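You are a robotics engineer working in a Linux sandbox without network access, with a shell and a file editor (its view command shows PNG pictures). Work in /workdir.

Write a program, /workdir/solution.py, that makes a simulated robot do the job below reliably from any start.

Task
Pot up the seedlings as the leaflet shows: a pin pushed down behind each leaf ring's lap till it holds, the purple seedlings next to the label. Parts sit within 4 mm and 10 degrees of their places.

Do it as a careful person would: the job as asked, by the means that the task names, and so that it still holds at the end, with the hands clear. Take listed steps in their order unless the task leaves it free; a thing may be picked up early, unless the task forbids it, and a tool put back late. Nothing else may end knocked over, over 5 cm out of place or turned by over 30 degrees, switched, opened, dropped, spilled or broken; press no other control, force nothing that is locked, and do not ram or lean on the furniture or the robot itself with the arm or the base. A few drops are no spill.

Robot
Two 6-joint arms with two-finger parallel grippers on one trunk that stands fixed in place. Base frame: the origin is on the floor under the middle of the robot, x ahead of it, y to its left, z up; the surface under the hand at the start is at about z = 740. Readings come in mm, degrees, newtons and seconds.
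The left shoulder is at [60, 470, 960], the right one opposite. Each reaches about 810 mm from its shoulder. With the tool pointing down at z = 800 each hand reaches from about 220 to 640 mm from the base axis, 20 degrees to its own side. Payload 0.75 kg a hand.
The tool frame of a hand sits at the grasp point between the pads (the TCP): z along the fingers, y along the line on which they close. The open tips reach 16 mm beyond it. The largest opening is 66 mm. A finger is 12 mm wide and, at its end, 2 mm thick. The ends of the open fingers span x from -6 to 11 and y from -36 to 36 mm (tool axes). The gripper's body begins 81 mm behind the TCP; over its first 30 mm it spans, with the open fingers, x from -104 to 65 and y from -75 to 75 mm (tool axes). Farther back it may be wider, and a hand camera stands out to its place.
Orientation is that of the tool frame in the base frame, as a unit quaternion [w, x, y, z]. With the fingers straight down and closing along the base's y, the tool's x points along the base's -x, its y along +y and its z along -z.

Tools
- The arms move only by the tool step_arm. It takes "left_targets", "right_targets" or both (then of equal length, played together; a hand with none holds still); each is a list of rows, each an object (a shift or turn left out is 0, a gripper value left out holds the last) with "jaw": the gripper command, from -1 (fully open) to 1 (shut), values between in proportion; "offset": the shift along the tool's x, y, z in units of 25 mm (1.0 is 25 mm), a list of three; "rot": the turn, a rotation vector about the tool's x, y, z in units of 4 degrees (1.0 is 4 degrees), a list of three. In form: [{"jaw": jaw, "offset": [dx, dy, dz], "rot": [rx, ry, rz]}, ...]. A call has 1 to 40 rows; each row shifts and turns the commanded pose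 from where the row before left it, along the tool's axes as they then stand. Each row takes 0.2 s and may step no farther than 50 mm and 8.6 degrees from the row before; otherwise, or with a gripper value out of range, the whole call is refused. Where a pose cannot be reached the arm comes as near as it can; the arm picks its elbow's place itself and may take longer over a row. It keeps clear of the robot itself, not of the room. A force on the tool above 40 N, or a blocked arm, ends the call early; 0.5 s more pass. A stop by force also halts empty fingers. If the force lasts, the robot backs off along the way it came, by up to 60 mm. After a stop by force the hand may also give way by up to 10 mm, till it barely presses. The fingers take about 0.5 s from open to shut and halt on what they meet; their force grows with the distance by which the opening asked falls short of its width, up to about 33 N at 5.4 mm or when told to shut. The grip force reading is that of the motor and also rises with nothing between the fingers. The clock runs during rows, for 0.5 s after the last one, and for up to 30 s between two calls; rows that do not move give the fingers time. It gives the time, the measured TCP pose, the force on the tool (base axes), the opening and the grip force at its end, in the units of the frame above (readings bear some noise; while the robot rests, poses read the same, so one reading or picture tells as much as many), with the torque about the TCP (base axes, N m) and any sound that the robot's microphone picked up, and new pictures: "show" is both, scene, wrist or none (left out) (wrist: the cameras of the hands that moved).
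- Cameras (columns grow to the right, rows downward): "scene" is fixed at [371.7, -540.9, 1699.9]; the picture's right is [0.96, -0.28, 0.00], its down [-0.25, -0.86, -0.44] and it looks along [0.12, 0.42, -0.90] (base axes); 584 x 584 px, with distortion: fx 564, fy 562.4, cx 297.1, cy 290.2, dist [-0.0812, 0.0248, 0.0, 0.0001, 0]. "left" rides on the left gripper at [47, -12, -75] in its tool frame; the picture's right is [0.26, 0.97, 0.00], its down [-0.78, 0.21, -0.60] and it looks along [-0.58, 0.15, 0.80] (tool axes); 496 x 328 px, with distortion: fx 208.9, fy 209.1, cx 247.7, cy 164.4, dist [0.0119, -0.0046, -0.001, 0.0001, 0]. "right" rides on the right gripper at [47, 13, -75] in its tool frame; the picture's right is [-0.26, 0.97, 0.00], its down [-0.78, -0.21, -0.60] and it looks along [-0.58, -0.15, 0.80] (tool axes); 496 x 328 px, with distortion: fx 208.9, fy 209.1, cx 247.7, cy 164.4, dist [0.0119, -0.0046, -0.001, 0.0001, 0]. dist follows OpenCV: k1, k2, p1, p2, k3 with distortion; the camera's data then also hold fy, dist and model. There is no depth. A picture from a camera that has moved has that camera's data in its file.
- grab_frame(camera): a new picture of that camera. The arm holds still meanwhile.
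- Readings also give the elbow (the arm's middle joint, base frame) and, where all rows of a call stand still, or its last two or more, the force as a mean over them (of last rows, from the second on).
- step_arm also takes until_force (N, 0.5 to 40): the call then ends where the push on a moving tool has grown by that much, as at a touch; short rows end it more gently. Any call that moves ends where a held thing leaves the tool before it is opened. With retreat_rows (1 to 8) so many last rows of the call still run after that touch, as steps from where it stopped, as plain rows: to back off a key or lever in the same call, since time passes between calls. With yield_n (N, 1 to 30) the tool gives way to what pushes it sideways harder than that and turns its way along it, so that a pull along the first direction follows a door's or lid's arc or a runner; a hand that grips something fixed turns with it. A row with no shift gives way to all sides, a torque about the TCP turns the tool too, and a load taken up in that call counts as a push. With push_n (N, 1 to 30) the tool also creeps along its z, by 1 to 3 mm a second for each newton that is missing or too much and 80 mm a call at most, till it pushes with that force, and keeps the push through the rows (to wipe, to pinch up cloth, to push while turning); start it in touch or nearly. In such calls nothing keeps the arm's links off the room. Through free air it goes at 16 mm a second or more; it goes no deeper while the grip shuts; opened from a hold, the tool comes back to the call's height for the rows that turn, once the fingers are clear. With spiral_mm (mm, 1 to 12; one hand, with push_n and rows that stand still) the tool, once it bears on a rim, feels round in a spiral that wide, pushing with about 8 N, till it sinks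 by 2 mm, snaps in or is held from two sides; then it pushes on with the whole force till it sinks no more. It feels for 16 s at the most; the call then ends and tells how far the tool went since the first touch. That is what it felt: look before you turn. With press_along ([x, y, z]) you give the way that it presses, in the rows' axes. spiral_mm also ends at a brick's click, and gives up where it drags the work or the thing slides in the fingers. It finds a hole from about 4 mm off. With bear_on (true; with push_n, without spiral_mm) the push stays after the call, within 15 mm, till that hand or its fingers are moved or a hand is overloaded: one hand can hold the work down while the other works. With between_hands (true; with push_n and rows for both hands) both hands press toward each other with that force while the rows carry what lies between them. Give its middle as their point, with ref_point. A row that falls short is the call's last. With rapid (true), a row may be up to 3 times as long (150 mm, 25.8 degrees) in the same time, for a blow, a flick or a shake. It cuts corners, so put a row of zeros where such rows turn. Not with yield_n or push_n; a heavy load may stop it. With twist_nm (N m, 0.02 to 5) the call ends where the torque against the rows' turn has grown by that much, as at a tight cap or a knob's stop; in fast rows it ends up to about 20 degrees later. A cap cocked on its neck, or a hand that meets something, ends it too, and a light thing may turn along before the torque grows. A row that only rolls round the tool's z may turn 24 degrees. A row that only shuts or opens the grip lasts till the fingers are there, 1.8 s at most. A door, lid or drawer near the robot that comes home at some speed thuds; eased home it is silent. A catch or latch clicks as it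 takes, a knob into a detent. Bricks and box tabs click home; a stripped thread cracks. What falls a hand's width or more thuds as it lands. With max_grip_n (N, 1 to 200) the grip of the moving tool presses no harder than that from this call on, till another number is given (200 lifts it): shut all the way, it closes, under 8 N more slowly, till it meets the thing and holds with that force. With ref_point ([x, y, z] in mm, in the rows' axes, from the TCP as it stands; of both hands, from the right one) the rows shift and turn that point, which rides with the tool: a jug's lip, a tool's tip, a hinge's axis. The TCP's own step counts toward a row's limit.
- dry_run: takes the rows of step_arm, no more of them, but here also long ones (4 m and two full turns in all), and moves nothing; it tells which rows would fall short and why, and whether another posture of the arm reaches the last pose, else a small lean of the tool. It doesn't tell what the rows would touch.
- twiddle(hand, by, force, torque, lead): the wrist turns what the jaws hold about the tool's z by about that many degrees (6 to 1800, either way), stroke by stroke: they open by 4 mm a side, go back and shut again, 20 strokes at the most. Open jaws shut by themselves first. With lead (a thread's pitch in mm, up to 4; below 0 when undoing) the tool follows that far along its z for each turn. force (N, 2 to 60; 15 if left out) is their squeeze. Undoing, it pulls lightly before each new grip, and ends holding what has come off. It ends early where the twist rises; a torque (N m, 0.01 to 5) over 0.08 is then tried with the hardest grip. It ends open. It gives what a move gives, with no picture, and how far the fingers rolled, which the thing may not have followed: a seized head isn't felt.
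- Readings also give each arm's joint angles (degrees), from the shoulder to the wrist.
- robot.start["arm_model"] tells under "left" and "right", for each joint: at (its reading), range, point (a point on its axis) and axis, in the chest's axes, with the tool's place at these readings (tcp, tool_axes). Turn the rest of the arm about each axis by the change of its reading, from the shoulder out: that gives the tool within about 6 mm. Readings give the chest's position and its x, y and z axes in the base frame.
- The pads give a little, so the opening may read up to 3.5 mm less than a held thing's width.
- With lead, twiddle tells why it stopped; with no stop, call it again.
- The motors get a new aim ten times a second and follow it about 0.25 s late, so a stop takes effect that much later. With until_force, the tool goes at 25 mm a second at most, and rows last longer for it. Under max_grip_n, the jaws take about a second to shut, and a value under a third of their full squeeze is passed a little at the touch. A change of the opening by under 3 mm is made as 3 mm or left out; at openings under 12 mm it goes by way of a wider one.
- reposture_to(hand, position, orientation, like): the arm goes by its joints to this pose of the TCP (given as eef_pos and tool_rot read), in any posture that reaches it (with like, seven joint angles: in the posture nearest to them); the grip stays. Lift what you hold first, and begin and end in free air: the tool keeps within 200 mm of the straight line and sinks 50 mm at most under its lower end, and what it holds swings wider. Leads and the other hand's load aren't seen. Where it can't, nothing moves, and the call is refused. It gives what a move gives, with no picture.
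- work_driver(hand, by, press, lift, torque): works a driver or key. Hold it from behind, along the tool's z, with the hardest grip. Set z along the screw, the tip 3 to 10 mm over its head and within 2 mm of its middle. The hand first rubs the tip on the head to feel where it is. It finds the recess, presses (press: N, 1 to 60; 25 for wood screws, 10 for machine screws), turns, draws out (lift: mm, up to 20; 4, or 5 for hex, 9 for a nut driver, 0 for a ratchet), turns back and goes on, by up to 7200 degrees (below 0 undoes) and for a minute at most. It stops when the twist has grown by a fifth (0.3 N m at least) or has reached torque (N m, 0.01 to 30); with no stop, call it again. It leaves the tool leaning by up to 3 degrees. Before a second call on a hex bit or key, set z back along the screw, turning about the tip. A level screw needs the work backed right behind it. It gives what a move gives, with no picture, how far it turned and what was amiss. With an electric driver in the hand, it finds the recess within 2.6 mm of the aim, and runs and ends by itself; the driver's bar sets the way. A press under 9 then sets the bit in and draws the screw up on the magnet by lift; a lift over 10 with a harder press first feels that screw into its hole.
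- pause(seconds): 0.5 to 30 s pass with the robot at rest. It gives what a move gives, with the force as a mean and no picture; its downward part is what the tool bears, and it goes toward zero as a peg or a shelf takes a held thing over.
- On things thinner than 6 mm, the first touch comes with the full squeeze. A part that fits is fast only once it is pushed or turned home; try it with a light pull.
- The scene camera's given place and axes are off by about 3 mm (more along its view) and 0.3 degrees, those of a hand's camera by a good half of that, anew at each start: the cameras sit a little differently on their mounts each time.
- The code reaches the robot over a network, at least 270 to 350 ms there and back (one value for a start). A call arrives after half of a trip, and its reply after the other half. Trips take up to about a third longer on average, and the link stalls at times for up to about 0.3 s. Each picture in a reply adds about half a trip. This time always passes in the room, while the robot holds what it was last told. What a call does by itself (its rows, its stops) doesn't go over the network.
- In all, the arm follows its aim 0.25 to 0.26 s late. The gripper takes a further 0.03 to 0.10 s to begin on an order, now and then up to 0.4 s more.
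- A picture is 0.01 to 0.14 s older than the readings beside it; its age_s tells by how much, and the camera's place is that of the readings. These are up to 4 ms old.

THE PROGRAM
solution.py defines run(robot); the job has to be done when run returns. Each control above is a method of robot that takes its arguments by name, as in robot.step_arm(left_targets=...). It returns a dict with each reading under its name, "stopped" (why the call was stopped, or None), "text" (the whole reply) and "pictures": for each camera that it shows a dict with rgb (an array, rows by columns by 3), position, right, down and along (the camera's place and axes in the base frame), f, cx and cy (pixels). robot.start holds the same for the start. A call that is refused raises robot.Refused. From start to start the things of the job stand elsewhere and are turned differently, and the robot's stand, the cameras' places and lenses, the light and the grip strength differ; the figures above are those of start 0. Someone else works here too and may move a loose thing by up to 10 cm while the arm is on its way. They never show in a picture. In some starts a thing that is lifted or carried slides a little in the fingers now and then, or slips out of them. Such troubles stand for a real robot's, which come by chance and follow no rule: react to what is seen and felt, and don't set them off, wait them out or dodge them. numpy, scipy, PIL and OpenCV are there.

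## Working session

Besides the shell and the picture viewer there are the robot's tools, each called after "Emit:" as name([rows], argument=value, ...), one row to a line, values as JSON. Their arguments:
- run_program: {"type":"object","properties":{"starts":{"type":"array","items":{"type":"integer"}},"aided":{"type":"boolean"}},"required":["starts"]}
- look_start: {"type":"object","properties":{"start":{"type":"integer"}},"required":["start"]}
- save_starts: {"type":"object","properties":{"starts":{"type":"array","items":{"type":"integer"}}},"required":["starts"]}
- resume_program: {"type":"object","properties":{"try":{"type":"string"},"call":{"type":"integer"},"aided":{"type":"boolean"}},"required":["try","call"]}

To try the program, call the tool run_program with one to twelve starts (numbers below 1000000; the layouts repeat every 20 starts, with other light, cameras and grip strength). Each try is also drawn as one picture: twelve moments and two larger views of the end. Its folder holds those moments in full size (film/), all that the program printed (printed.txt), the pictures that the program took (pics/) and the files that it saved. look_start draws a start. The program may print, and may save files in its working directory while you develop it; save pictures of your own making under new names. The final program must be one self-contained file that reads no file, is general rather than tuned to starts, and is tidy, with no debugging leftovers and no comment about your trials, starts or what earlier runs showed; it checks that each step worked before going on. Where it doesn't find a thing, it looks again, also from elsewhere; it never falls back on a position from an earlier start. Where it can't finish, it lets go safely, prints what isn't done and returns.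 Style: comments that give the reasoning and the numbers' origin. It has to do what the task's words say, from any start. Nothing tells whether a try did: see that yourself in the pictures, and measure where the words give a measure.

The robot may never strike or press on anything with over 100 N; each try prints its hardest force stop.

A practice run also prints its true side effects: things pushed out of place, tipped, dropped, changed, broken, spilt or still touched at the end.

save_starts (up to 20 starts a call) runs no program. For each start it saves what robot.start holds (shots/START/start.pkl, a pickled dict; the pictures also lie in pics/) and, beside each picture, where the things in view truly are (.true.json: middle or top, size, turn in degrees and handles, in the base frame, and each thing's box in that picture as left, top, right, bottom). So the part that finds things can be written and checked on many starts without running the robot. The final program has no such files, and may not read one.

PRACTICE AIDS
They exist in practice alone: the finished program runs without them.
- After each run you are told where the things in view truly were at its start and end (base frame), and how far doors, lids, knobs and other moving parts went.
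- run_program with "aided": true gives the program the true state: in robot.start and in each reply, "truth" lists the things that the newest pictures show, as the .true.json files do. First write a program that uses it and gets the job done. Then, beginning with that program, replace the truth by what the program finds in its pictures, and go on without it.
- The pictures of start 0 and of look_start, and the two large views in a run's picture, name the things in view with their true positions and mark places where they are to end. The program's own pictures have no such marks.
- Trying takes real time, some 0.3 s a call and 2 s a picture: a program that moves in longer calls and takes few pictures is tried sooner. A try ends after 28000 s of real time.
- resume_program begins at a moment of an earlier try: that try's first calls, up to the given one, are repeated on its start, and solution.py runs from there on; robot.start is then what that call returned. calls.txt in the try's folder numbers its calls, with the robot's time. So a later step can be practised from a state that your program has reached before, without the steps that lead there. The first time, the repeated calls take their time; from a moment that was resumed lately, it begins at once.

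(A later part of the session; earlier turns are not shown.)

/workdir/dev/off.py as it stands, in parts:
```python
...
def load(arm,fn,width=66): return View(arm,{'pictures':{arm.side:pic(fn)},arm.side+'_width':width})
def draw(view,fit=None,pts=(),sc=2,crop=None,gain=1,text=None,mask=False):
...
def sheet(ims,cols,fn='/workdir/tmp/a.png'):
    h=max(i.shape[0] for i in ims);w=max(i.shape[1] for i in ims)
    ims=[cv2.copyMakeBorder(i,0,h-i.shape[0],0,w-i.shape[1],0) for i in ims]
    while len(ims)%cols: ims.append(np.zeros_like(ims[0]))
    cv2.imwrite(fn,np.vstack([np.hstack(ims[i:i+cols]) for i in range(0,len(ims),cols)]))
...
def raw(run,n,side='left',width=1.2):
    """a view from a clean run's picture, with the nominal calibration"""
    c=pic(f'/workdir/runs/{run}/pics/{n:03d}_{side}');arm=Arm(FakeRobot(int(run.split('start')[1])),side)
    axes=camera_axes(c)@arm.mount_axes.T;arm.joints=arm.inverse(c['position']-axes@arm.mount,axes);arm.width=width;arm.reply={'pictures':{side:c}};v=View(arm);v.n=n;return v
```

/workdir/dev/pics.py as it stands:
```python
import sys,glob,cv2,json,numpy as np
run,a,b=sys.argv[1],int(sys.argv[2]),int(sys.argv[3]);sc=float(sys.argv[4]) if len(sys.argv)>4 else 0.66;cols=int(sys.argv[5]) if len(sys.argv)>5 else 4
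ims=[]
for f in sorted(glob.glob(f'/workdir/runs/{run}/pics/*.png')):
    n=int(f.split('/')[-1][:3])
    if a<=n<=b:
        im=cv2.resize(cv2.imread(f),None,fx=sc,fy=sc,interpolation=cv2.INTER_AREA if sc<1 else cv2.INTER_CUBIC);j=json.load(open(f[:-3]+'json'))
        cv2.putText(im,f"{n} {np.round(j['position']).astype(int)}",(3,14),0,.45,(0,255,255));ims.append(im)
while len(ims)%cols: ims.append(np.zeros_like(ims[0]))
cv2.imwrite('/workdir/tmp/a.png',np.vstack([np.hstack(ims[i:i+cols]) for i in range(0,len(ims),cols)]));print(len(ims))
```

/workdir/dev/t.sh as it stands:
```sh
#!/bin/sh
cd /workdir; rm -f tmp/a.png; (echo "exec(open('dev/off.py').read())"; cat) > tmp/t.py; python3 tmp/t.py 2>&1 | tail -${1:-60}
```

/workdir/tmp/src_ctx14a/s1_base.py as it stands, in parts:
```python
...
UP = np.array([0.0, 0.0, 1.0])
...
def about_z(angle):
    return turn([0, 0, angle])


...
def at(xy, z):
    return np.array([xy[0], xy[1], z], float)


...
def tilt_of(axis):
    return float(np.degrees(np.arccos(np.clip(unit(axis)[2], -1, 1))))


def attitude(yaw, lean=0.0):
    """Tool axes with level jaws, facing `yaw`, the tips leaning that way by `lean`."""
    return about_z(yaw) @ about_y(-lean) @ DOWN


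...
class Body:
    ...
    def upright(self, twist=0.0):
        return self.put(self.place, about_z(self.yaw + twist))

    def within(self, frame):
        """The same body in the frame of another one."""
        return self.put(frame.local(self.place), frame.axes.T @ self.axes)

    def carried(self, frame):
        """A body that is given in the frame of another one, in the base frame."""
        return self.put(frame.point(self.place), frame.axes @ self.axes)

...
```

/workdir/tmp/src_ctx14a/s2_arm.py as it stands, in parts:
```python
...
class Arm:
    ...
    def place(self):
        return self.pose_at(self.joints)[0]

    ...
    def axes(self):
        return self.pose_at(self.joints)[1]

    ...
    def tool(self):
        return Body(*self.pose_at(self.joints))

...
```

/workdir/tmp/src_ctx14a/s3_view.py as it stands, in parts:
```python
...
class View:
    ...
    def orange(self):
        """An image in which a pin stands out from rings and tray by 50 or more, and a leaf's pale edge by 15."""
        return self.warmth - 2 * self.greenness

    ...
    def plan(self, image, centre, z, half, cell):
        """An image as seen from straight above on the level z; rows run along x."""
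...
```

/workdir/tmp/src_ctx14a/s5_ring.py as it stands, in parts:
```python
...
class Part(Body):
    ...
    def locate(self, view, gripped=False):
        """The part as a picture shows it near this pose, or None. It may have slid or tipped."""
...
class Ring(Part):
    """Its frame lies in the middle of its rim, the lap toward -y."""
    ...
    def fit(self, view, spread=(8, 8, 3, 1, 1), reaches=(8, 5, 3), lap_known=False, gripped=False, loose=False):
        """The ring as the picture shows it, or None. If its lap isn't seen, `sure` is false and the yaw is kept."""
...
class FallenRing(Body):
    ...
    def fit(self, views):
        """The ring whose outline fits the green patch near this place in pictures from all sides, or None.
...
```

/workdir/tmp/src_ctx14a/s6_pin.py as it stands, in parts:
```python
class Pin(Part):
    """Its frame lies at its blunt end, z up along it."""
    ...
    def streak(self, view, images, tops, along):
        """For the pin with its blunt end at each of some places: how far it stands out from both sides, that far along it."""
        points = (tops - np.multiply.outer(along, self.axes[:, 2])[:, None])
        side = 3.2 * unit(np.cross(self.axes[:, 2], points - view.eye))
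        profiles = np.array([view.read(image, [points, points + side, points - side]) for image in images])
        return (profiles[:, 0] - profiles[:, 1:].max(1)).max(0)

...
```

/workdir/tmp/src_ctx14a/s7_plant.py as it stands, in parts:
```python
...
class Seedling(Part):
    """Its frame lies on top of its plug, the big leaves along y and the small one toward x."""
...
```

```bash
cd /workdir; python3 - <<'E'
import cv2,numpy as np,glob
N=sorted(int(f.split('/')[-1][:3]) for f in glob.glob('runs/095_start112/pics/*_left.png'))[-12:];print(N)
ims=[]
for n in N:
    im=cv2.imread(f'runs/095_start112/pics/{n}_left.png')
    im=cv2.resize(im[35:155,185:290],None,fx=2.2,fy=2.2,interpolation=cv2.INTER_CUBIC)
    cv2.putText(im,str(n),(3,14),0,.5,(0,255,255));ims.append(im)
cv2.imwrite('tmp/a.png',np.vstack([np.hstack(ims[i:i+6]) for i in range(0,12,6)]))
E
ls runs/095_start110/pics/*.png | sed 's/.*\///;s/.png//;s/_left/L/;s/_right/R/' | tail -50 | tr '\n' ' '
```

```text
[334, 335, 346, 354, 356, 357, 358, 363, 364, 380, 386, 388]
379L 385L 386L 403L 410L 412L 414R 415R 421R 425R 427L 428L 435L 436L 445L 447R 449R 450R 455R 459R 461L 463L 468L 469L 479L 481R 482R 484R 485R 486R 491R 497R 499L 501L 502L 504R 505R 506R 507R 508R 509R 510R 511R 512R 513R 515R 516L 519L 522L 525L 
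```

View /workdir/tmp/a.png

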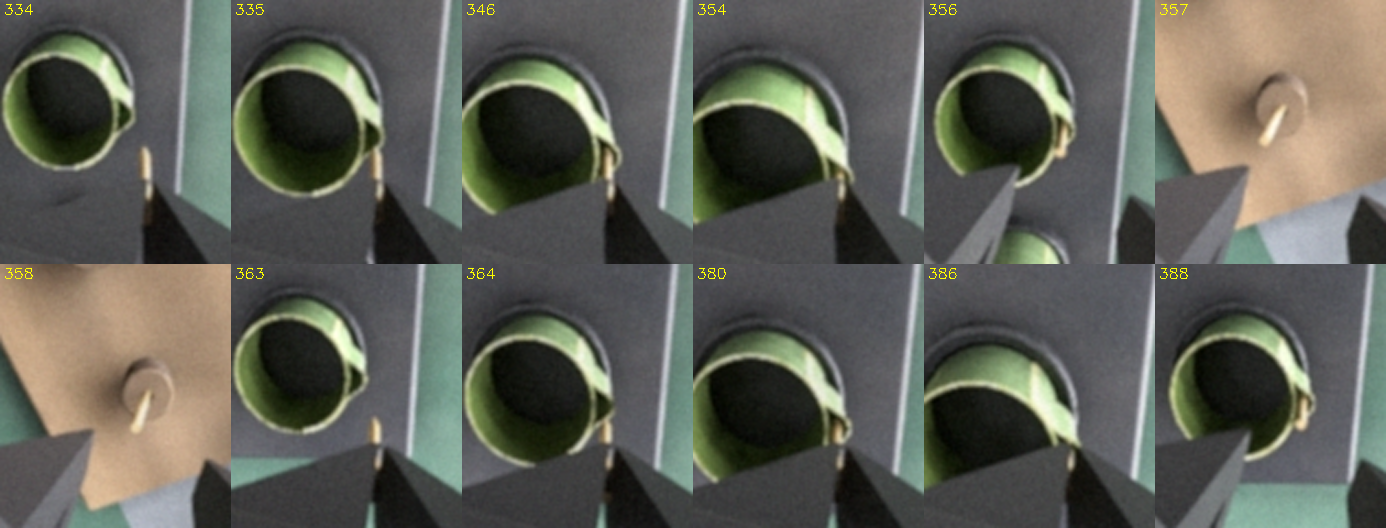

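```bash
cd /workdir && cat > tmp/post.py <<'E'
seat=Pin(Ring.POCKET + (Pin.HEIGHT - Pin.DEPTH) * UP, np.eye(3))
def score(pin,view,a,b):
    tops=view.plan(view.light,pin.place,pin.place[2],2,0.5)[2].reshape(-1,3)
    return round(float(pin.streak(view,[view.orange()],tops,np.linspace(a,b,6)).mean(0).max()))
def ring_in(v,near):
    r=Ring(at(near,788),about_z(-179));r=r.fit(v,lap_known=True) or r.locate(v);return r
for run in ['094_start102']+['084_start%d'%k for k in range(100,110)]+['095_start%d'%k for k in range(110,120)]:
    N=sorted(int(f.split('/')[-1][:3]) for f in glob.glob(f'runs/{run}/pics/*_left.png'))
    z={n:json.load(open(f'runs/{run}/pics/{n:03d}_left.json'))['position'][2] for n in N}
    sel=[N[i+1] for i in range(3,len(N)-1) if z[N[i-3]]-10>z[N[i-2]]>z[N[i-1]]+2>z[N[i]]+6 and z[N[i]]<900 and N[i-2]==N[i-3]+1 and N[i+1]==N[i]+2]
    out=[]
    for n in sel:
        v=raw(run,n,width=24);r=ring_in(v,v.tool.place-[0,21,0])
        out.append(r and (score(seat.carried(r),v,3,16),score(seat.carried(r.upright(40)),v,3,16)))
    print(run[-3:],out)
E
dev/t.sh < tmp/post.py; python3 dev/pics.py 095_start110 481 515 0.66 4
```

```text
102 [(91, 30), (88, 22), (105, 29), (95, 22)]
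100 [(116, 10), (85, 27), (92, 30)]
101 [(58, 9), (78, 6), (76, 22), (70, 14)]
102 []
103 [(77, 25), (90, 26), (95, 23), (95, 33), (77, 33)]
104 [(82, 25), (88, 29), (88, 31)]
105 [(71, 21), (78, 17), (78, 20), (62, 21)]
106 [(61, 4), (54, 9), (78, 11), (61, 5), (68, 9)]
107 [(77, 17), (65, 16), (68, 19), (73, 15), (71, 14)]
108 [(94, 31), (77, 26), (119, 12), (104, 30), (95, 25)]
109 [(89, 20), (83, 22), (95, 32), (82, 30), (79, 35)]
110 [(64, 23), (62, 21), (75, 28), (62, 21)]
111 [(79, 18), (80, 11), (83, 15), (66, 15)]
112 [(55, 7), (52, 20), (73, 19), (62, 18), (47, 17), (39, 11)]
113 [(75, 23), (80, 20), (76, 19), (86, 21), (74, 19)]
114 [(80, 24), (97, 22), (76, 25), (70, 29), (102, 27)]
115 [(98, 29), (87, 25), (83, 27), (103, 35), (83, 36)]
116 [(79, 23), (80, 21), (106, 19), (81, 6), (81, 28), (78, 20)]
117 [(64, 13), (47, 19), (65, 17), (46, 13)]
118 [(87, 32), (79, 23), (97, 35), (82, 34)]
119 [(108, 38), (97, 25), (114, 33), (96, 40), (105, 39)]
24
```

View /workdir/tmp/a.png

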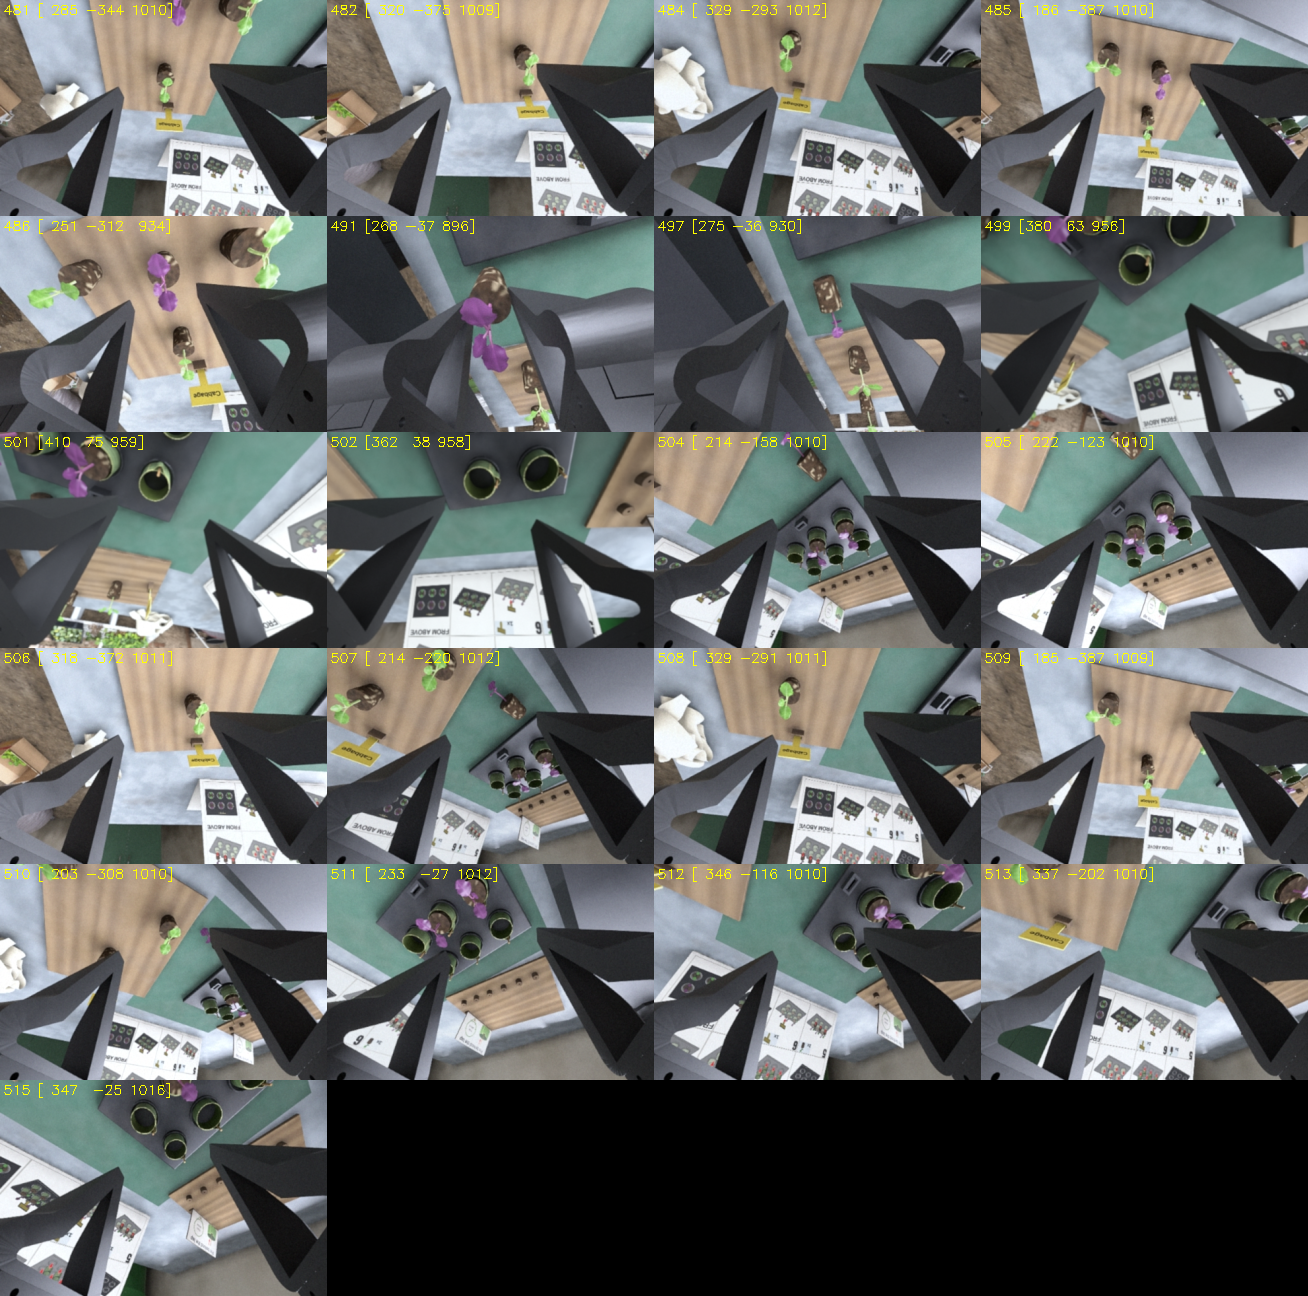

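```bash
cd /workdir && sed -n '420,426p;454,460p;486,498p' runs/095_start110/calls.txt | tr '\n' ';'; dev/t.sh <<'E'
ims=[]
for n in 421,455,491,425,459,497:
    v=raw('095_start110',n,'right',27 if n in(421,455,491) else 48);print(n,v.tool.place,v.joints,tilt_of(-v.tool.axes[:,2]))
    f=None
    if n in(421,455,491):
        for facing in 90,-90:
            ax=attitude(facing).T;s=Seedling(Seedling.IN_HAND,ax,'purple').carried(v.tool).locate(v,gripped=True)
            if s: print('   held',s.within(v.tool).place,s.within(v.tool).axes[:,2],'tilt',s.tilt,s.match.share);f=s.match
    ims.append(draw(v,f,[],2.4,(160,30,340,250),1.2,n))
sheet(ims,3)
E
```

```text
420 984.9 s step_arm;421 986.5 s step_arm;422 988.1 s step_arm;423 991.9 s step_arm;424 993.5 s step_arm;425 995.0 s step_arm;426 996.6 s step_arm;454 1107.0 s step_arm;455 1110.9 s step_arm;456 1114.5 s step_arm;457 1117.5 s step_arm;458 1122.7 s step_arm;459 1126.4 s step_arm;460 1129.7 s step_arm;421 [248.99 -87.49 818.92] [ 62.83  38.64  88.37   2.3   54.15 150.85] 2.1860118126640464
   held [4.09 1.28 5.01] [ 0.01 -0.04 -1.  ] tilt 0.5806958369339076 0.7323943661971831
   held [3.84 1.18 5.58] [ 0.01 -0.04 -1.  ] tilt 0.5441975531379203 0.7183098591549296
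455 [252.09 -87.11 819.26] [ 62.78  38.63  88.29   1.52  53.79 152.37] 1.4151285153467659
   held [5.36 1.35 6.28] [-0.   -0.01 -1.  ] tilt 1.0521119894077149 0.7285714285714285
   held [5.12 1.26 6.9 ] [-0.   -0.01 -1.  ] tilt 1.05723573173734 0.7142857142857143
491 [251.58 -84.88 819.84] [ 62.83  39.03  87.45   1.9   54.62 152.1 ] 1.8853750214388154
   held [4.37 1.34 5.36] [-0.01 -0.04 -1.  ] tilt 0.4273030961847667 0.7857142857142857
   held [4.14 1.24 5.89] [-0.01 -0.04 -1.  ] tilt 0.4286581884812176 0.7
425 [251.52 -87.17 854.34] [ 61.68  35.27  86.13   4.3   60.06 148.77] 3.973694605070377
459 [249.22 -91.05 855.82] [ 62.42  34.62  86.84   2.54  60.34 153.3 ] 2.8351547273421653
497 [254.01 -83.32 854.44] [ 61.42  36.65  83.82   4.72  62.14 150.84] 4.8809034412864225
```

View /workdir/tmp/a.png

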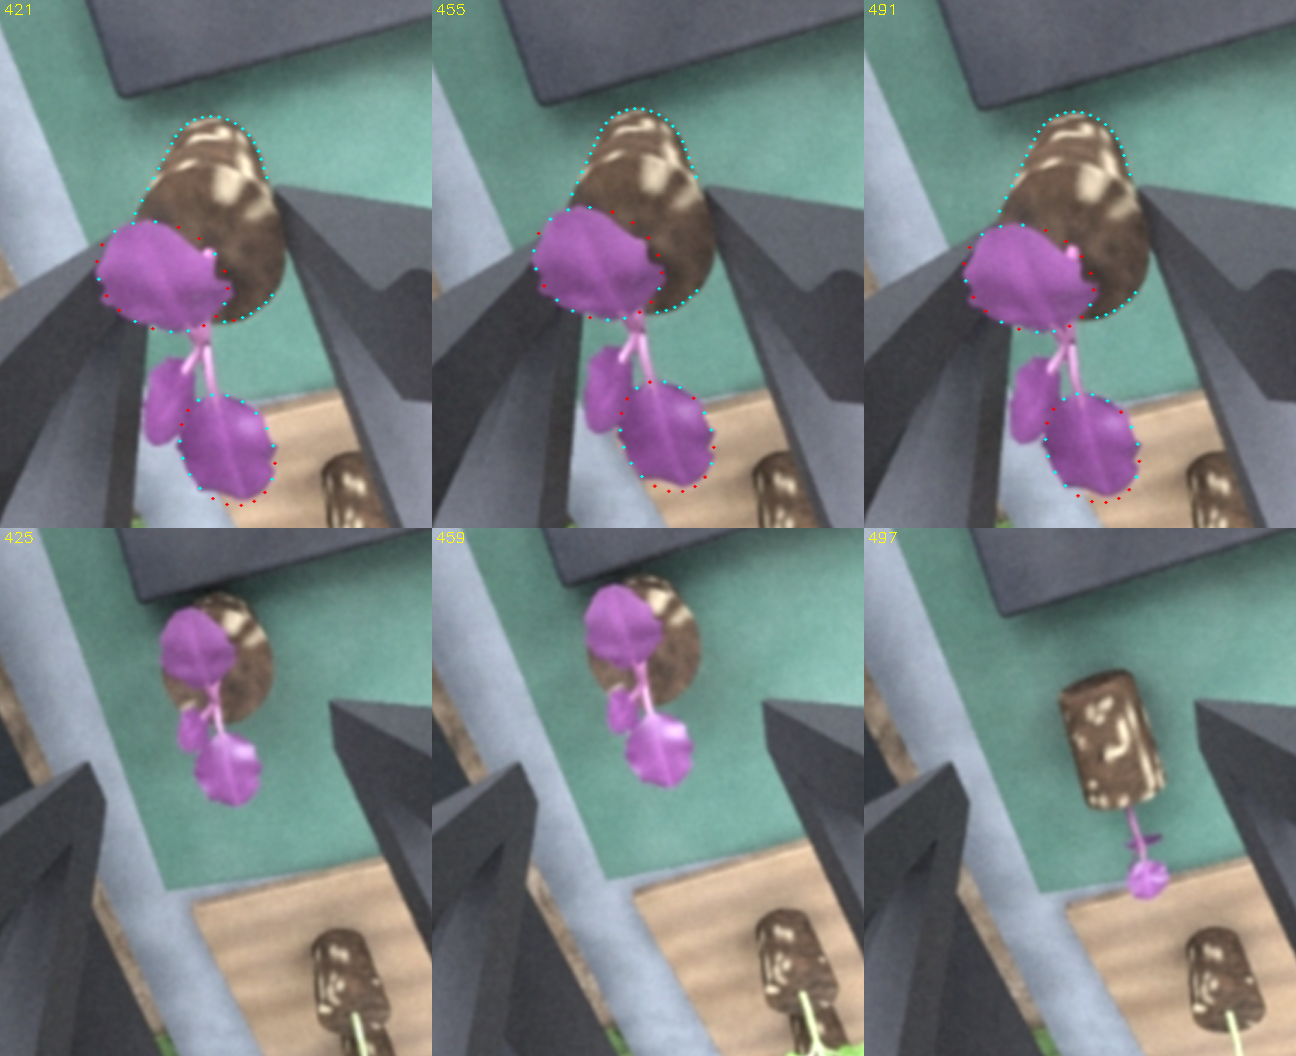

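```bash
cd /workdir && ls src && wc -l src/* && cat src/s9*.py
```

```text
s1_base.py
s2_arm.py
s3_view.py
s4_tray.py
s5_ring.py
s6_pin.py
s7_plant.py
s8_job.py
s9_steps.py
   163 src/s1_base.py
   335 src/s2_arm.py
   266 src/s3_view.py
   162 src/s4_tray.py
   192 src/s5_ring.py
    80 src/s6_pin.py
   145 src/s7_plant.py
   249 src/s8_job.py
   492 src/s9_steps.py
  2084 total
    # -- finding, taking and carrying parts --

    def note(self, parts):
        """Remember parts that a picture shows outside their seats."""
        others = [*map(self.on_tray, self.seated.values()), *self.upside_down]
        for part in parts:
            if all(apart(part.place, other.place) > 25 for other in others if other.is_like(part)):
                self.forget(part.place)
                self.loose.append(part)

    def forget(self, place):
        self.loose = [part for part in self.loose if apart(part.place, place) > 20]

    def search(self, view, wanted, centre, half):
        """Note the parts of one kind round a place, on the boards or on the mat."""
        found = wanted.search(view, centre, half)
        self.note(part.put(at(part.place, TABLE + part.HEIGHT), part.axes) if self.mat.room(part.place[None])[0] > 0
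                  and not self.over_tray(part.place) else part for part in found)

    def find(self, arm, wanted):
        """A loose part like the wanted one. The table is looked over from its board or from where one was lost."""
        side = np.sign(arm.shoulder[1])
        board = self.mat.middle + [-30, 310 * side, 0]  # a board lies on each side of the mat
        first = board if arm.lost_at is None else arm.lost_at
        # Outward the hand stays over the board: its camera sees the table's end from there, and a wall may follow.
        spots = [first] + [board + [x, y * side, 0] for x in (-100, 40) for y in range(40, -400, -100)]
        views = []
        for spot in sorted(spots, key=lambda spot: min(apart(spot, board), apart(spot, first))):
            parts = [part for part in self.loose if part.is_like(wanted)]
            if parts and spot is not arm.lost_at:
                return min(parts, key=lambda part: apart(part.place, first))
            spot = at(spot, BOARD + wanted.HEIGHT)
            if apart(spot, arm.shoulder) < 720:
                views.append(look_at(arm, spot, 0, 5, 935))
                self.search(views[-1], wanted, spot, 170)
        if not isinstance(wanted, Ring):
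            raise Trouble(f"no {wanted.NAME} is seen")
        return self.stand_ring_up(arm, views)

    def without_seated(self, view):
        for part in self.seated.values():
            self.on_tray(part).hide(view)
        return view

    def stand_ring_up(self, arm, views):
        """Tip a fallen ring that those pictures show over until its lap is on top. Returns it as it then stands."""
        pose, self.upside_down = self.see_board(arm), []
        board = Body(at(pose, self.board), about_z(pose[2]))
        spot = board.point([-85, 60, 0])  # far from pins and card; the other rings have left by now
        for patch in Part.distinct(patch for view in views for patch in FallenRing.search(self.without_seated(view))):
            # The open hand keeps 50 mm from the card at the board's far end, and doesn't go out past the board.
            if (board.local(patch.place)[:2] > BOARD_HALF - [50, 0]).any() or apart(patch.place, arm.shoulder) > 680:
                continue
            for _ in range(6):  # three quarter turns, and some that fail
                # Standing back by 60 mm, the camera sees the ring's ends at a slant.
                sides = [look_at(arm, patch.place - 60 * heading(arm.facing(patch.place) + twist), twist, 0, CLEAR)
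                         for twist in (-130, -45, 45, 130)]
                upright = [ring for view in sides for ring in Ring.search(self.without_seated(view), patch.place, 40) if ring.sure]
                if len(upright) > 1:
                    return upright[0]
                ring = patch.fit(sides)
                if not ring:
                    break
                try:
                    self.tip_over(arm, ring, spot)
                except Trouble as trouble:
                    raise Stuck(f"a fallen ring can't be stood up: {trouble}") from trouble
                patch = patch.put(spot + Ring.RADIUS * UP, patch.axes)
        raise Trouble("no ring is seen")

    def tip_over(self, arm, ring, spot):
        """Give a fallen ring a quarter turn away from the shoulder, and leave it on a spot.

        The hand takes it leaning outward and lets go leaning inward. That turns it by 55
        degrees or more, and it falls the rest of the way by itself.
        """
        facing = arm.facing(ring.place)
        facing += wrap(bearing(ring.axes[:, 2]) - facing, 180) if abs(ring.tilt - 90) < 45 else 0
        leaning = (attitude(facing + twist, lean) for lean in range(24, -1, -2) for twist in (0, -15, 15))
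        axes = next((axes for axes in leaning if arm.slack(ring.place - axes @ ring.IN_HAND, axes) > -2
                     and arm.slack(ring.place + ring.LOOK * UP, axes) > -2), None)
        if axes is None:
            raise Trouble("it is out of reach")
        arm.opening = ring.OPENING
        arm.travel(ring.place + ring.LOOK * UP - axes @ ring.IN_HAND, axes, CLEAR)
        arm.bring(ring.IN_HAND, ring.place, axes, 1.2)
        with squeezing(arm):
            axes = attitude(arm.facing(spot), -45)  # any farther, the gripper's body would come down on the board
            arm.travel(spot + 50 * UP - axes @ ring.IN_HAND, axes, CLEAR)
            arm.bring(ring.IN_HAND, spot + np.hypot(Ring.RADIUS, Ring.HEIGHT / 2) * UP, axes, 3.0, 4.0)
        self.let_go(arm, ring)

    def see_board(self, arm):
        """Find the pins' board. The hand faces the mat, so that the row of pins runs across the picture."""
        for dx, dy in sorted(itertools.product((0, -70, 70), (0, -50, 50, 100)), key=np.linalg.norm):
            spot = self.mat.middle + [dx - 30, dy + 215, 0]
            fit = search_board(look_at(arm, spot, -85 - arm.facing(spot), 10, 960), spot)
            if fit:
                return fit.values
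        raise Trouble("the pins' board is not seen")

    def take_pin(self, arm, goal):
        """Pins are too thin to be told from afar, so the hand goes from holder to holder."""
        for _ in HOLDERS:
            if self.board_pose is None:
                self.board_pose = self.see_board(arm)
            holder = placed(HOLDERS[self.holder % len(HOLDERS)], self.board_pose)
            try:
                self.take(arm, Pin(at(holder, self.board + Pin.HEIGHT), np.eye(3)), goal)
                break
            except Trouble:
                self.board_pose, self.holder = None, self.holder + 1  # perhaps the board has been moved
        else:
            raise Trouble("no pin is found")
        arm.move(arm.grip.place + 35 * UP, step=8, free=False)
        if arm.place[2] < arm.grip.place[2] + 26 and arm.width > SHUT:  # the board's weight makes the arm sag by 13 mm
            arm.move(arm.grip.place, step=8, free=False)
            self.let_go(arm, goal)
            raise Trouble("the pin sticks in its holder")

    def take(self, arm, part, *goals):
        """Grip a part so that the arm can take it to the goals."""
        arm.opening, arm.lost_at = part.OPENING, part.place
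        for _ in range(5):
            part = part.upright(arm.facing(part.place) - 185 - part.yaw if isinstance(part, Pin) else 0)
            held = plan_grip(arm, part, *goals)
            if not held:
                raise Trouble(f"the {part.NAME} is out of the {arm.side} arm's reach")
            view = arm.travel(*part.raised(part.LOOK).hand_pose(held), CLEAR, look=True)
            seen = part.locate(view)
            if not seen:
                self.forget(arm.lost_at)
                if not isinstance(part, Pin):
                    self.search(view, part, part.place, 130)
                raise Trouble(f"the {part.NAME} is no longer where it was")
            shift, twist, _ = seen.off(part)
            part = seen.upright(0 if seen.sure else 60)  # a lap that isn't seen may be behind a finger
            if seen.sure and shift < 5 and twist < 8:
                break
        else:
            if isinstance(part, Ring) and not seen.sure:
                self.forget(arm.lost_at)
                self.upside_down.append(part)
            raise Trouble(f"the {part.NAME} is not seen clearly")
        place, axes = part.hand_pose(held)
        place = at(place, seen.hand_pose(held)[0][2])  # a tilted ring's wall is higher on one side
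        arm.move(place + (part.LOOK - 20) * UP, axes)
        arm.move(place, axes, 10)
        arm.trim(held.place, place + axes @ held.place, 1.2, 1.2 if isinstance(part, Ring) else 2)
        arm.jaws(*part.GRIP, rows=7)
        if arm.width < SHUT:
            self.let_go(arm, part)
            raise Trouble(f"the fingers have missed the {part.NAME}")
        arm.held, arm.source, arm.grip = part.within(arm.tool), part, arm.tool
        self.forget(arm.lost_at)

    def carry(self, arm, goal, height):
        """Take the held part to a pose, and see how it now lies in the hand. Returns the picture."""
        if arm.slack(*goal.hand_pose(arm.held)) < -5:
            self.put_back(arm)
            raise Trouble(f"the {goal.NAME} can't be taken to its place as it is held")
        view = arm.travel(*goal.hand_pose(arm.held), height, look=True)
        for shift in 0 * UP, 25 * UP, 12 * arm.axes[:, 1]:  # against another background it may show better
            view = arm.move(arm.place + shift, look=True) if shift.any() else view
            part = arm.width > SHUT and arm.held.carried(view.tool).locate(view, gripped=True)
            if part:
                arm.held, arm.lost_at = part.within(view.tool), part.place
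                break
        else:
            if arm.width < SHUT:
                arm.held = None
                raise Trouble(f"the {goal.NAME} is no longer in the hand")
            if not isinstance(goal, Seedling):  # its ring forgives a few millimetres
                raise Trouble(f"the {goal.NAME} is not seen clearly in the hand")
        arm.held.carried(view.tool).hide(view)
        return view

    def hover(self, arm, seat):
        """Carry the held part close above its seat, until both it and the tray are seen to stay put. Returns the picture."""
        (high, low), height = arm.held.HOVERS, arm.held.CARRY
        above, from_afar = high, np.inf
        for _ in range(8):
            view = self.carry(arm, self.on_tray(seat).raised(above), height)
            moved = self.track_tray(view)
            if moved is None and from_afar > 3:  # too little of it shows from here
                from_afar, moved = self.see_tray(arm), np.inf
            if above == low and (moved or 0) < 3 and not arm.astray:
                return view
            above, height = (high, arm.held.CARRY) if (moved or 0) > 10 or arm.astray else (low, 0)
        raise Trouble("the tray does not stay put")

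    def lower(self, arm, goal, entry, end, within=0.7):
        """Line the held part's foot up over its goal at one height, and lower it to another."""
        foot, axes = arm.held.foot, goal.hand_pose(arm.held)[1]
        arm.bring(foot, at(goal.foot, entry), axes, within, step=4.0)
        arm.move(arm.place - (arm.point(foot)[2] - end) * UP, step=3.0, free=False)

    def let_go(self, arm, part):
        """Open the hand and lift it clear. Returns the picture from above."""
        arm.held = arm.lost_at = None
        arm.jaws(part.OPENING, rows=3)
        view = arm.move(arm.place + (part.LOOK + 5) * UP, look=True)
        arm.opening = OPEN
        return view

    def put_back(self, arm):
        """Set the held part down where it came from."""
        part = arm.source
        if arm.slack(*part.hand_pose(arm.held)) < -5:  # it has swung too far in the fingers to be set upright there
            part = part.put(part.place, arm.grip.axes @ arm.held.axes)
        arm.travel(*part.raised(30).hand_pose(arm.held), part.CARRY)
        self.lower(arm, part, part.foot[2] + 26, part.foot[2] + 1)
        self.let_go(arm, part)
        self.note([part])

    def examine(self, arm, seat, socket, view=None, leeway=1.0):
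        """The part that is seen at a seat, or None. It counts as seated within the task's limits, and else as loose."""
        part = None
        self.seated.pop((seat.NAME, socket), None)
        for twist in 0, -30, 30:
            if twist or not view:
                view = look_at(arm, self.on_tray(seat).place, twist, 5, seat.place[2] + 90)
                self.track_tray(view, seat)
            goal = self.on_tray(seat)
            part = goal.locate(view) or part
            shift, twist, tilt = part.off(goal) if part else (np.inf, 0, 0)
            if max(shift / 4, twist / MOST_TWIST, tilt / 6) < leeway and part.sure:
                self.seated[seat.NAME, socket], arm.lost_at = self.in_tray(part), None
                self.forget(part.place)
                return part
        if part:
            arm.lost_at = part.place
            self.note([part])
        return part

    def check(self, arm, seat, socket, view=None, leeway=1.0):
        part = self.examine(arm, seat, socket, view, leeway)
        if not part:  # it may lie across its seat, so no other part can go there
            raise Stuck(f"the {seat.NAME} is not seen in its place")
        if (seat.NAME, socket) not in self.seated:
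            shift, *angles = part.off(self.on_tray(seat))
            raise Trouble(f"the {seat.NAME} sits {shift:.1f} mm and {max(angles):.0f} degrees off")

    def dropped_in(self, arm, seat, socket):
        """Whether a part that has left the hand too early has landed in its seat, where no second one must go."""
        if self.failures[seat.NAME, socket] and not arm.held:
            self.examine(arm, seat, socket)
        return (seat.NAME, socket) in self.seated

    # -- steps 2 to 6. Each may be begun anew, also with its part in the hand. --

    def seat_ring(self, socket):
        arm, seat = self.left, ring_seat(socket)
        if self.dropped_in(arm, seat, socket):
            return
        if not arm.held:
            self.take(arm, self.find(arm, seat), self.on_tray(seat))
            if self.mat.room(arm.source.place[None])[0] == 0:
                # The arm's readings are a little off that far from the tray, and a pin's height can't be seen.
                self.board += (arm.source.foot[2] - self.board) / 2
        ring = arm.held.carried(arm.tool)
        if ring.off(self.on_tray(seat))[0] < 4:  # it stands in its collar, and only has to be turned
            arm.move(*ring.upright(wrap(self.tray[2] - ring.yaw)).hand_pose(arm.held), step=3.0, free=False)
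        else:
            self.hover(arm, seat)
            goal, foot = self.on_tray(seat), arm.held.foot
            # The collar leaves it 1 mm all round. Once it is half way in, it may drop the rest.
            arm.bring(foot, at(goal.place, COLLAR + 3), goal.hand_pose(arm.held)[1], 2.0, 4.0)
            arm.ease(foot, at(goal.place, COLLAR), 4)
        self.check(arm, seat, socket, self.let_go(arm, seat))

    def see_ring(self, view, ring, tilt=1.0):
        """The ring under the pin, or None. The pin hides the lap, so the ring's turn is taken as it was."""
        view.arm.held.carried(view.tool).hide(view)
        seen = ring.fit(view, (3, 3, 2, tilt, tilt), lap_known=True)
        return seen and seen.put(seen.place, about_z(ring.yaw - seen.yaw) @ seen.axes)

    def seat_pin(self, socket):
        arm, (high, low) = self.left, Pin.HOVERS
        seat = Pin(Ring.POCKET + (Pin.HEIGHT - Pin.DEPTH) * UP, np.eye(3))  # in the ring's frame
        ring = self.on_tray(self.seated["ring", socket])
        fresh = not arm.held
        if fresh:
            self.take_pin(arm, seat.carried(ring))
        # First the pin is held beside the lap, where neither hides the other.
        view = self.carry(arm, seat.moved([0, -7, high, 0, 0, 0]).carried(ring).upright(), Pin.CARRY)
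        if fresh:  # now it is known where its point stood, in case it has to be put back
            arm.source = arm.held.carried(arm.grip)
            # If the closing fingers have jolted it up, its length is misjudged, and it seems to lie beside their middle.
            if abs(arm.held.place[1]) > 1.8:
                self.put_back(arm)
                raise Trouble("the pin sits badly in the fingers")
        ring = ring.fit(view, (3, 3, 2, 1, 1), lap_known=True)
        if not ring or not ring.sure:
            self.see_tray(arm)
            self.check(arm, ring_seat(socket), socket)
            raise Trouble("the ring's lap is not seen")
        pin, tip = seat.carried(ring).upright(), arm.held.foot
        ring = self.see_ring(arm.move(*pin.raised(low).hand_pose(arm.held), step=8, look=True), ring) or ring
        # Pushed onto the leaf's edge, the pin would throw the ring over. So it is first eased in and looked at.
        # Once it is in, it may tilt the ring a little, but must not be drawn back: the ring would come along.
        arm.ease(tip, ring.point(Ring.POCKET), 4)
        seen = self.see_ring(arm.look(), ring, 4.0)
        point = seen and seen.local(arm.point(tip))
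        if not seen or point[2] > -2 or abs(np.hypot(*point[:2]) + Ring.POCKET[1]) > 3.5:
            raise Trouble("the pin has missed the gap behind the lap")
        # The loose ring turns with the pin, which is therefore pushed down where the lap ought to be.
        # The push ends about 1 mm farther out than it is aimed, which is 2.5 degrees of the ring.
        home = ring.upright(self.tray[2] + 2.5 - ring.yaw).point(Ring.POCKET) - (Pin.DEPTH + 4.5) * UP
        for _ in range(5):
            arm.press(tip, home, 26)
            if arm.snapped or arm.point(tip)[2] > home[2] + 2 or arm.width < SHUT:
                break
            # That deep without a snap, it has slid up in the fingers. They take it anew, nearer its end.
            arm.jaws(8)
            arm.move(arm.place + 6 * UP, step=3.0)
            arm.jaws(0)
        if not arm.snapped:
            raise Trouble("the pin does not snap in")
        arm.trim(tip, home, 0.8, np.inf, 2)
        # A pin that has got outside the lap may snap, too, but would fall when let go. Its lower
        # half then shows, whether its place is reckoned from the fingers or from the ring.
        view = arm.look()
        outside = seat.moved([0, -3, 0, 0, 0, 0]).carried(self.see_ring(view, ring, 4.0) or ring)
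        if arm.held.carried(view.tool).shows(view, 25, 34) and outside.shows(view, 27, 36):
            raise Trouble("the pin has gone down outside the lap")
        view, self.holder = self.let_go(arm, seat), self.holder + 1
        if not seat.carried(ring.locate(view) or ring).shows(view, 3, 16):
            raise Stuck("the pin does not stand in its ring")
        self.seated["pin", socket] = seat.carried(ring_seat(socket))
        self.check(arm, ring_seat(socket), socket, view)

    def relay_place(self, seedling, seat):
        """A free place on the mat where the right hand can leave a seedling for the left one, both most upright."""
        spots = self.mat.places(21)  # the plug's foot needs 14 mm, the open hand 70 from whatever is tall
        spots = spots[~self.over_tray(spots, 23) & (spots[:, 0] > 250)]  # nearer, the arm would meet the trunk
        others = [part.place for part in self.loose if apart(part.place, seedling.place) > 20]
        for other in *placed(np.r_[SOCKETS, [SLOT]], self.tray), *others:
            spots = spots[np.linalg.norm((spots - other)[:, :2], axis=1) > 75]
        far = np.maximum(*(np.linalg.norm((spots - arm.shoulder)[:, :2], axis=1) for arm in (self.left, self.right)))
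        for lean, yaw in itertools.product(range(0, 31, 4), range(0, 360, 20) if len(spots) else ()):
            place = seedling.put(at(spots[far.argmin()], TABLE + seedling.HEIGHT), about_z(self.tray[2] + yaw))
            farther = place.put(place.place + 6 * heading(self.left.facing(place.place)), place.axes)  # as it may land
            if any(holds(self.left, (farther, self.on_tray(seat)), lean)) and any(holds(self.right, (place, seedling), lean)):
                return place
        raise Trouble("there is no room on the mat to pass the seedling on")

    def relay(self, seat):
        """The seedlings are out of the left arm's reach, and the rings out of the right one's."""
        arm = self.right
        park(self.left)
        seedling = arm.source if arm.held else self.find(arm, seat)
        place = self.relay_place(seedling.upright(), seat)
        if not arm.held:
            self.take(arm, seedling, place)
        self.carry(arm, place.raised(30), Seedling.CARRY)
        self.lower(arm, place, TABLE + 6, TABLE, 2.0)
        seedling = place.locate(self.let_go(arm, place))
        park(arm)
        if not seedling:
            arm.lost_at = place.place
            raise Trouble("the seedling is not seen where it was set down")
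        self.note([seedling])
        return seedling

    def seat_seedling(self, socket):
        arm, seat = self.left, seedling_seat(socket)
        if self.dropped_in(arm, seat, socket):
            return
        if not arm.held:
            # From farther than 615 mm the hand would have to lean by over 15 degrees, and would meet the ring less exactly.
            near = [part for part in self.loose if part.is_like(seat) and apart(part.place, arm.shoulder) < 615
                    and plan_grip(arm, part.upright(), self.on_tray(seat))]
            self.take(arm, near[-1] if near else self.relay(seat), self.on_tray(seat))
        self.hover(arm, seat)
        # Opening inside the ring, a finger would hook it. So the fingers stay 3 mm above it, and the plug drops the rest.
        goal, foot, rim = self.on_tray(seat), arm.held.foot, SEAT + Ring.HEIGHT
        end = rim + 3 + max((foot - TIP_CORNERS) @ goal.hand_pose(arm.held)[1][2])
        self.lower(arm, goal, rim + 3, end)
        arm.trim(foot, at(goal.place, end), 0.8, 1.5, 4)
        for _ in range(5):
            if arm.point(foot)[2] < end - 1.5:  # the last step has overshot
                arm.nudge(at(goal.place, end) - arm.point(foot), foot)
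        view = self.let_go(arm, seat)
        self.check(arm, seat, socket, view)
        self.turn_ring_back(arm, socket, view)

    def turn_ring_back(self, arm, socket, view):
        """A plug that drops in may turn its ring. That is undone only by half, as the plug may turn along."""
        view.hide(self.on_tray(self.seated["seedling", socket]).hulls()[1], 1)
        ring = self.on_tray(ring_seat(socket)).fit(view, (2, 2, 2, 0.5, 0.5), lap_known=True)
        if not ring:
            return
        # The lap tells the turn better than the pin does, but in hard light the pin may be taken for its edge.
        by_pin = Pin.bearing_in(ring, view)
        twist = wrap(self.tray[2] - ring.yaw) - (0 if ring.sure and abs(by_pin) < 7 else by_pin)
        if abs(twist) > MOST_TWIST:
            # The plug leaves no room for a finger, so the ring is taken from outside.
            middle, seat, arm.opening = at(TIP, 0), seedling_seat(socket), Seedling.OPENING
            arm.move(ring.place + 20 * UP - arm.axes @ middle)
            arm.bring(middle, ring.place, arm.axes)
            with squeezing(arm):
                turned = ring.put(ring.place, about_z(twist / 2) @ ring.axes)
                arm.move(*turned.hand_pose(ring.within(arm.tool)), step=3.0, free=False)
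            self.check(arm, seat, socket, self.let_go(arm, seat))

    def seat_label(self, socket):
        arm = self.right
        seat = self.in_tray(self.on_tray(Label(SLOT + 62 * UP, np.eye(3))).seen_from(arm.shoulder))
        if self.dropped_in(arm, seat, socket):
            return
        if not arm.held:
            park(self.left)
            self.see_tray(arm)
            self.take(arm, self.find(arm, seat).seen_from(arm.shoulder), self.on_tray(seat))
        # Past the label the tray shows well enough to tell whether it has been moved, but not to place it better.
        tray, view = self.tray, self.carry(arm, self.on_tray(seat).raised(60), Label.CARRY)
        if (self.track_tray(view) or 0) > 10:
            raise Trouble("the tray has been moved")
        self.tray = tray
        # The slot's funnel forgives 2 mm, so the slot itself is measured, with the label's point drawn back beside it.
        mouth = seat.raised(SLOT[2] - seat.foot[2])
        place, axes = self.on_tray(mouth).hand_pose(arm.held)
        closer = fit_slot(arm.move(place + axes @ [14, 26, -28], axes, 8, look=True), self.tray)
        self.tray = self.tray if closer is None else closer
        goal, tip = self.on_tray(seat), arm.held.foot
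        arm.move(*self.on_tray(mouth).raised(6).hand_pose(arm.held), step=4.0)
        # It goes in without force, and from 4 N on it would slide out of the fingers.
        arm.ease(tip, at(goal.foot, SLOT[2]), 7)
        if arm.point(tip)[2] < SLOT[2] - 4:
            arm.press(tip, goal.foot, 2)
        # On the slot's edge it may have slid or swung in the fingers, and would fall over when let go.
        label = arm.held.carried(arm.tool)
        label = label.locate(arm.look()) or label
        arm.held, (shift, _, tilt) = label.within(arm.tool), label.off(goal)
        if shift > 7 or tilt > 8:
            raise Trouble("the label has met the slot's edge")
        self.check(arm, seat, socket, self.let_go(arm, seat))

    def inspect(self, _):
        """A last look at the seedlings, which the hand may have brushed when it came with the next part."""
        park(self.right)
        self.see_tray(self.left)
        for socket in range(6):
            self.check(self.left, seedling_seat(socket), socket, leeway=1.4)
        self.inspected = True

    def undone(self):
        """What is still to do, in the leaflet's order."""
        parts = [(name, socket) for name, count in (("ring", 6), ("pin", 6), ("seedling", 6), ("label", 1))
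                 for socket in range(count) if (name, socket) not in self.seated]
        return [("tray", 0)] * (not self.tray_within(2)) + parts + [("last look", 0)] * (not self.inspected)

    def work(self):
        """Do the first step that isn't done, until none is left or one has failed six times."""
        steps = {"tray": self.seat_tray, "ring": self.seat_ring, "pin": self.seat_pin, "seedling": self.seat_seedling,
                 "label": self.seat_label, "last look": self.inspect}
        while self.undone():
            name, socket = self.undone()[0]
            try:
                for arm in self.left, self.right:
                    if arm.held and arm.held.NAME != name:
                        self.put_back(arm)
                steps[name](socket)
            except Trouble as trouble:
                print(f"{name} {socket + 1}: {trouble}")
                self.failures[name, socket] += 1
                if self.failures[name, socket] > 5 or isinstance(trouble, Stuck):
                    raise

    def leave(self, arm):
        """Set down what the hand still holds, and take the hand away."""
        if arm.held:
            self.put_back(arm)
        park(arm)


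def run(robot):
    job = Job(robot)
    try:
        for arm in job.left, job.right:
            arm.reposture(arm.shoulder + [250, 0, 10], DOWN)
        job.work()
    except (Trouble, robot.Refused) as trouble:
        print(f"Giving up: {trouble}")
    for arm in job.left, job.right:
        try:
            job.leave(arm)
        except (Trouble, robot.Refused) as trouble:
            print(f"The {arm.side} hand is not clear: {trouble}")
    undone = ", ".join(f"{name} {socket + 1}" for name, socket in job.undone())
    print(f"Not done: {undone}" if undone else "All six seedlings are potted up, and the label is in.")
```

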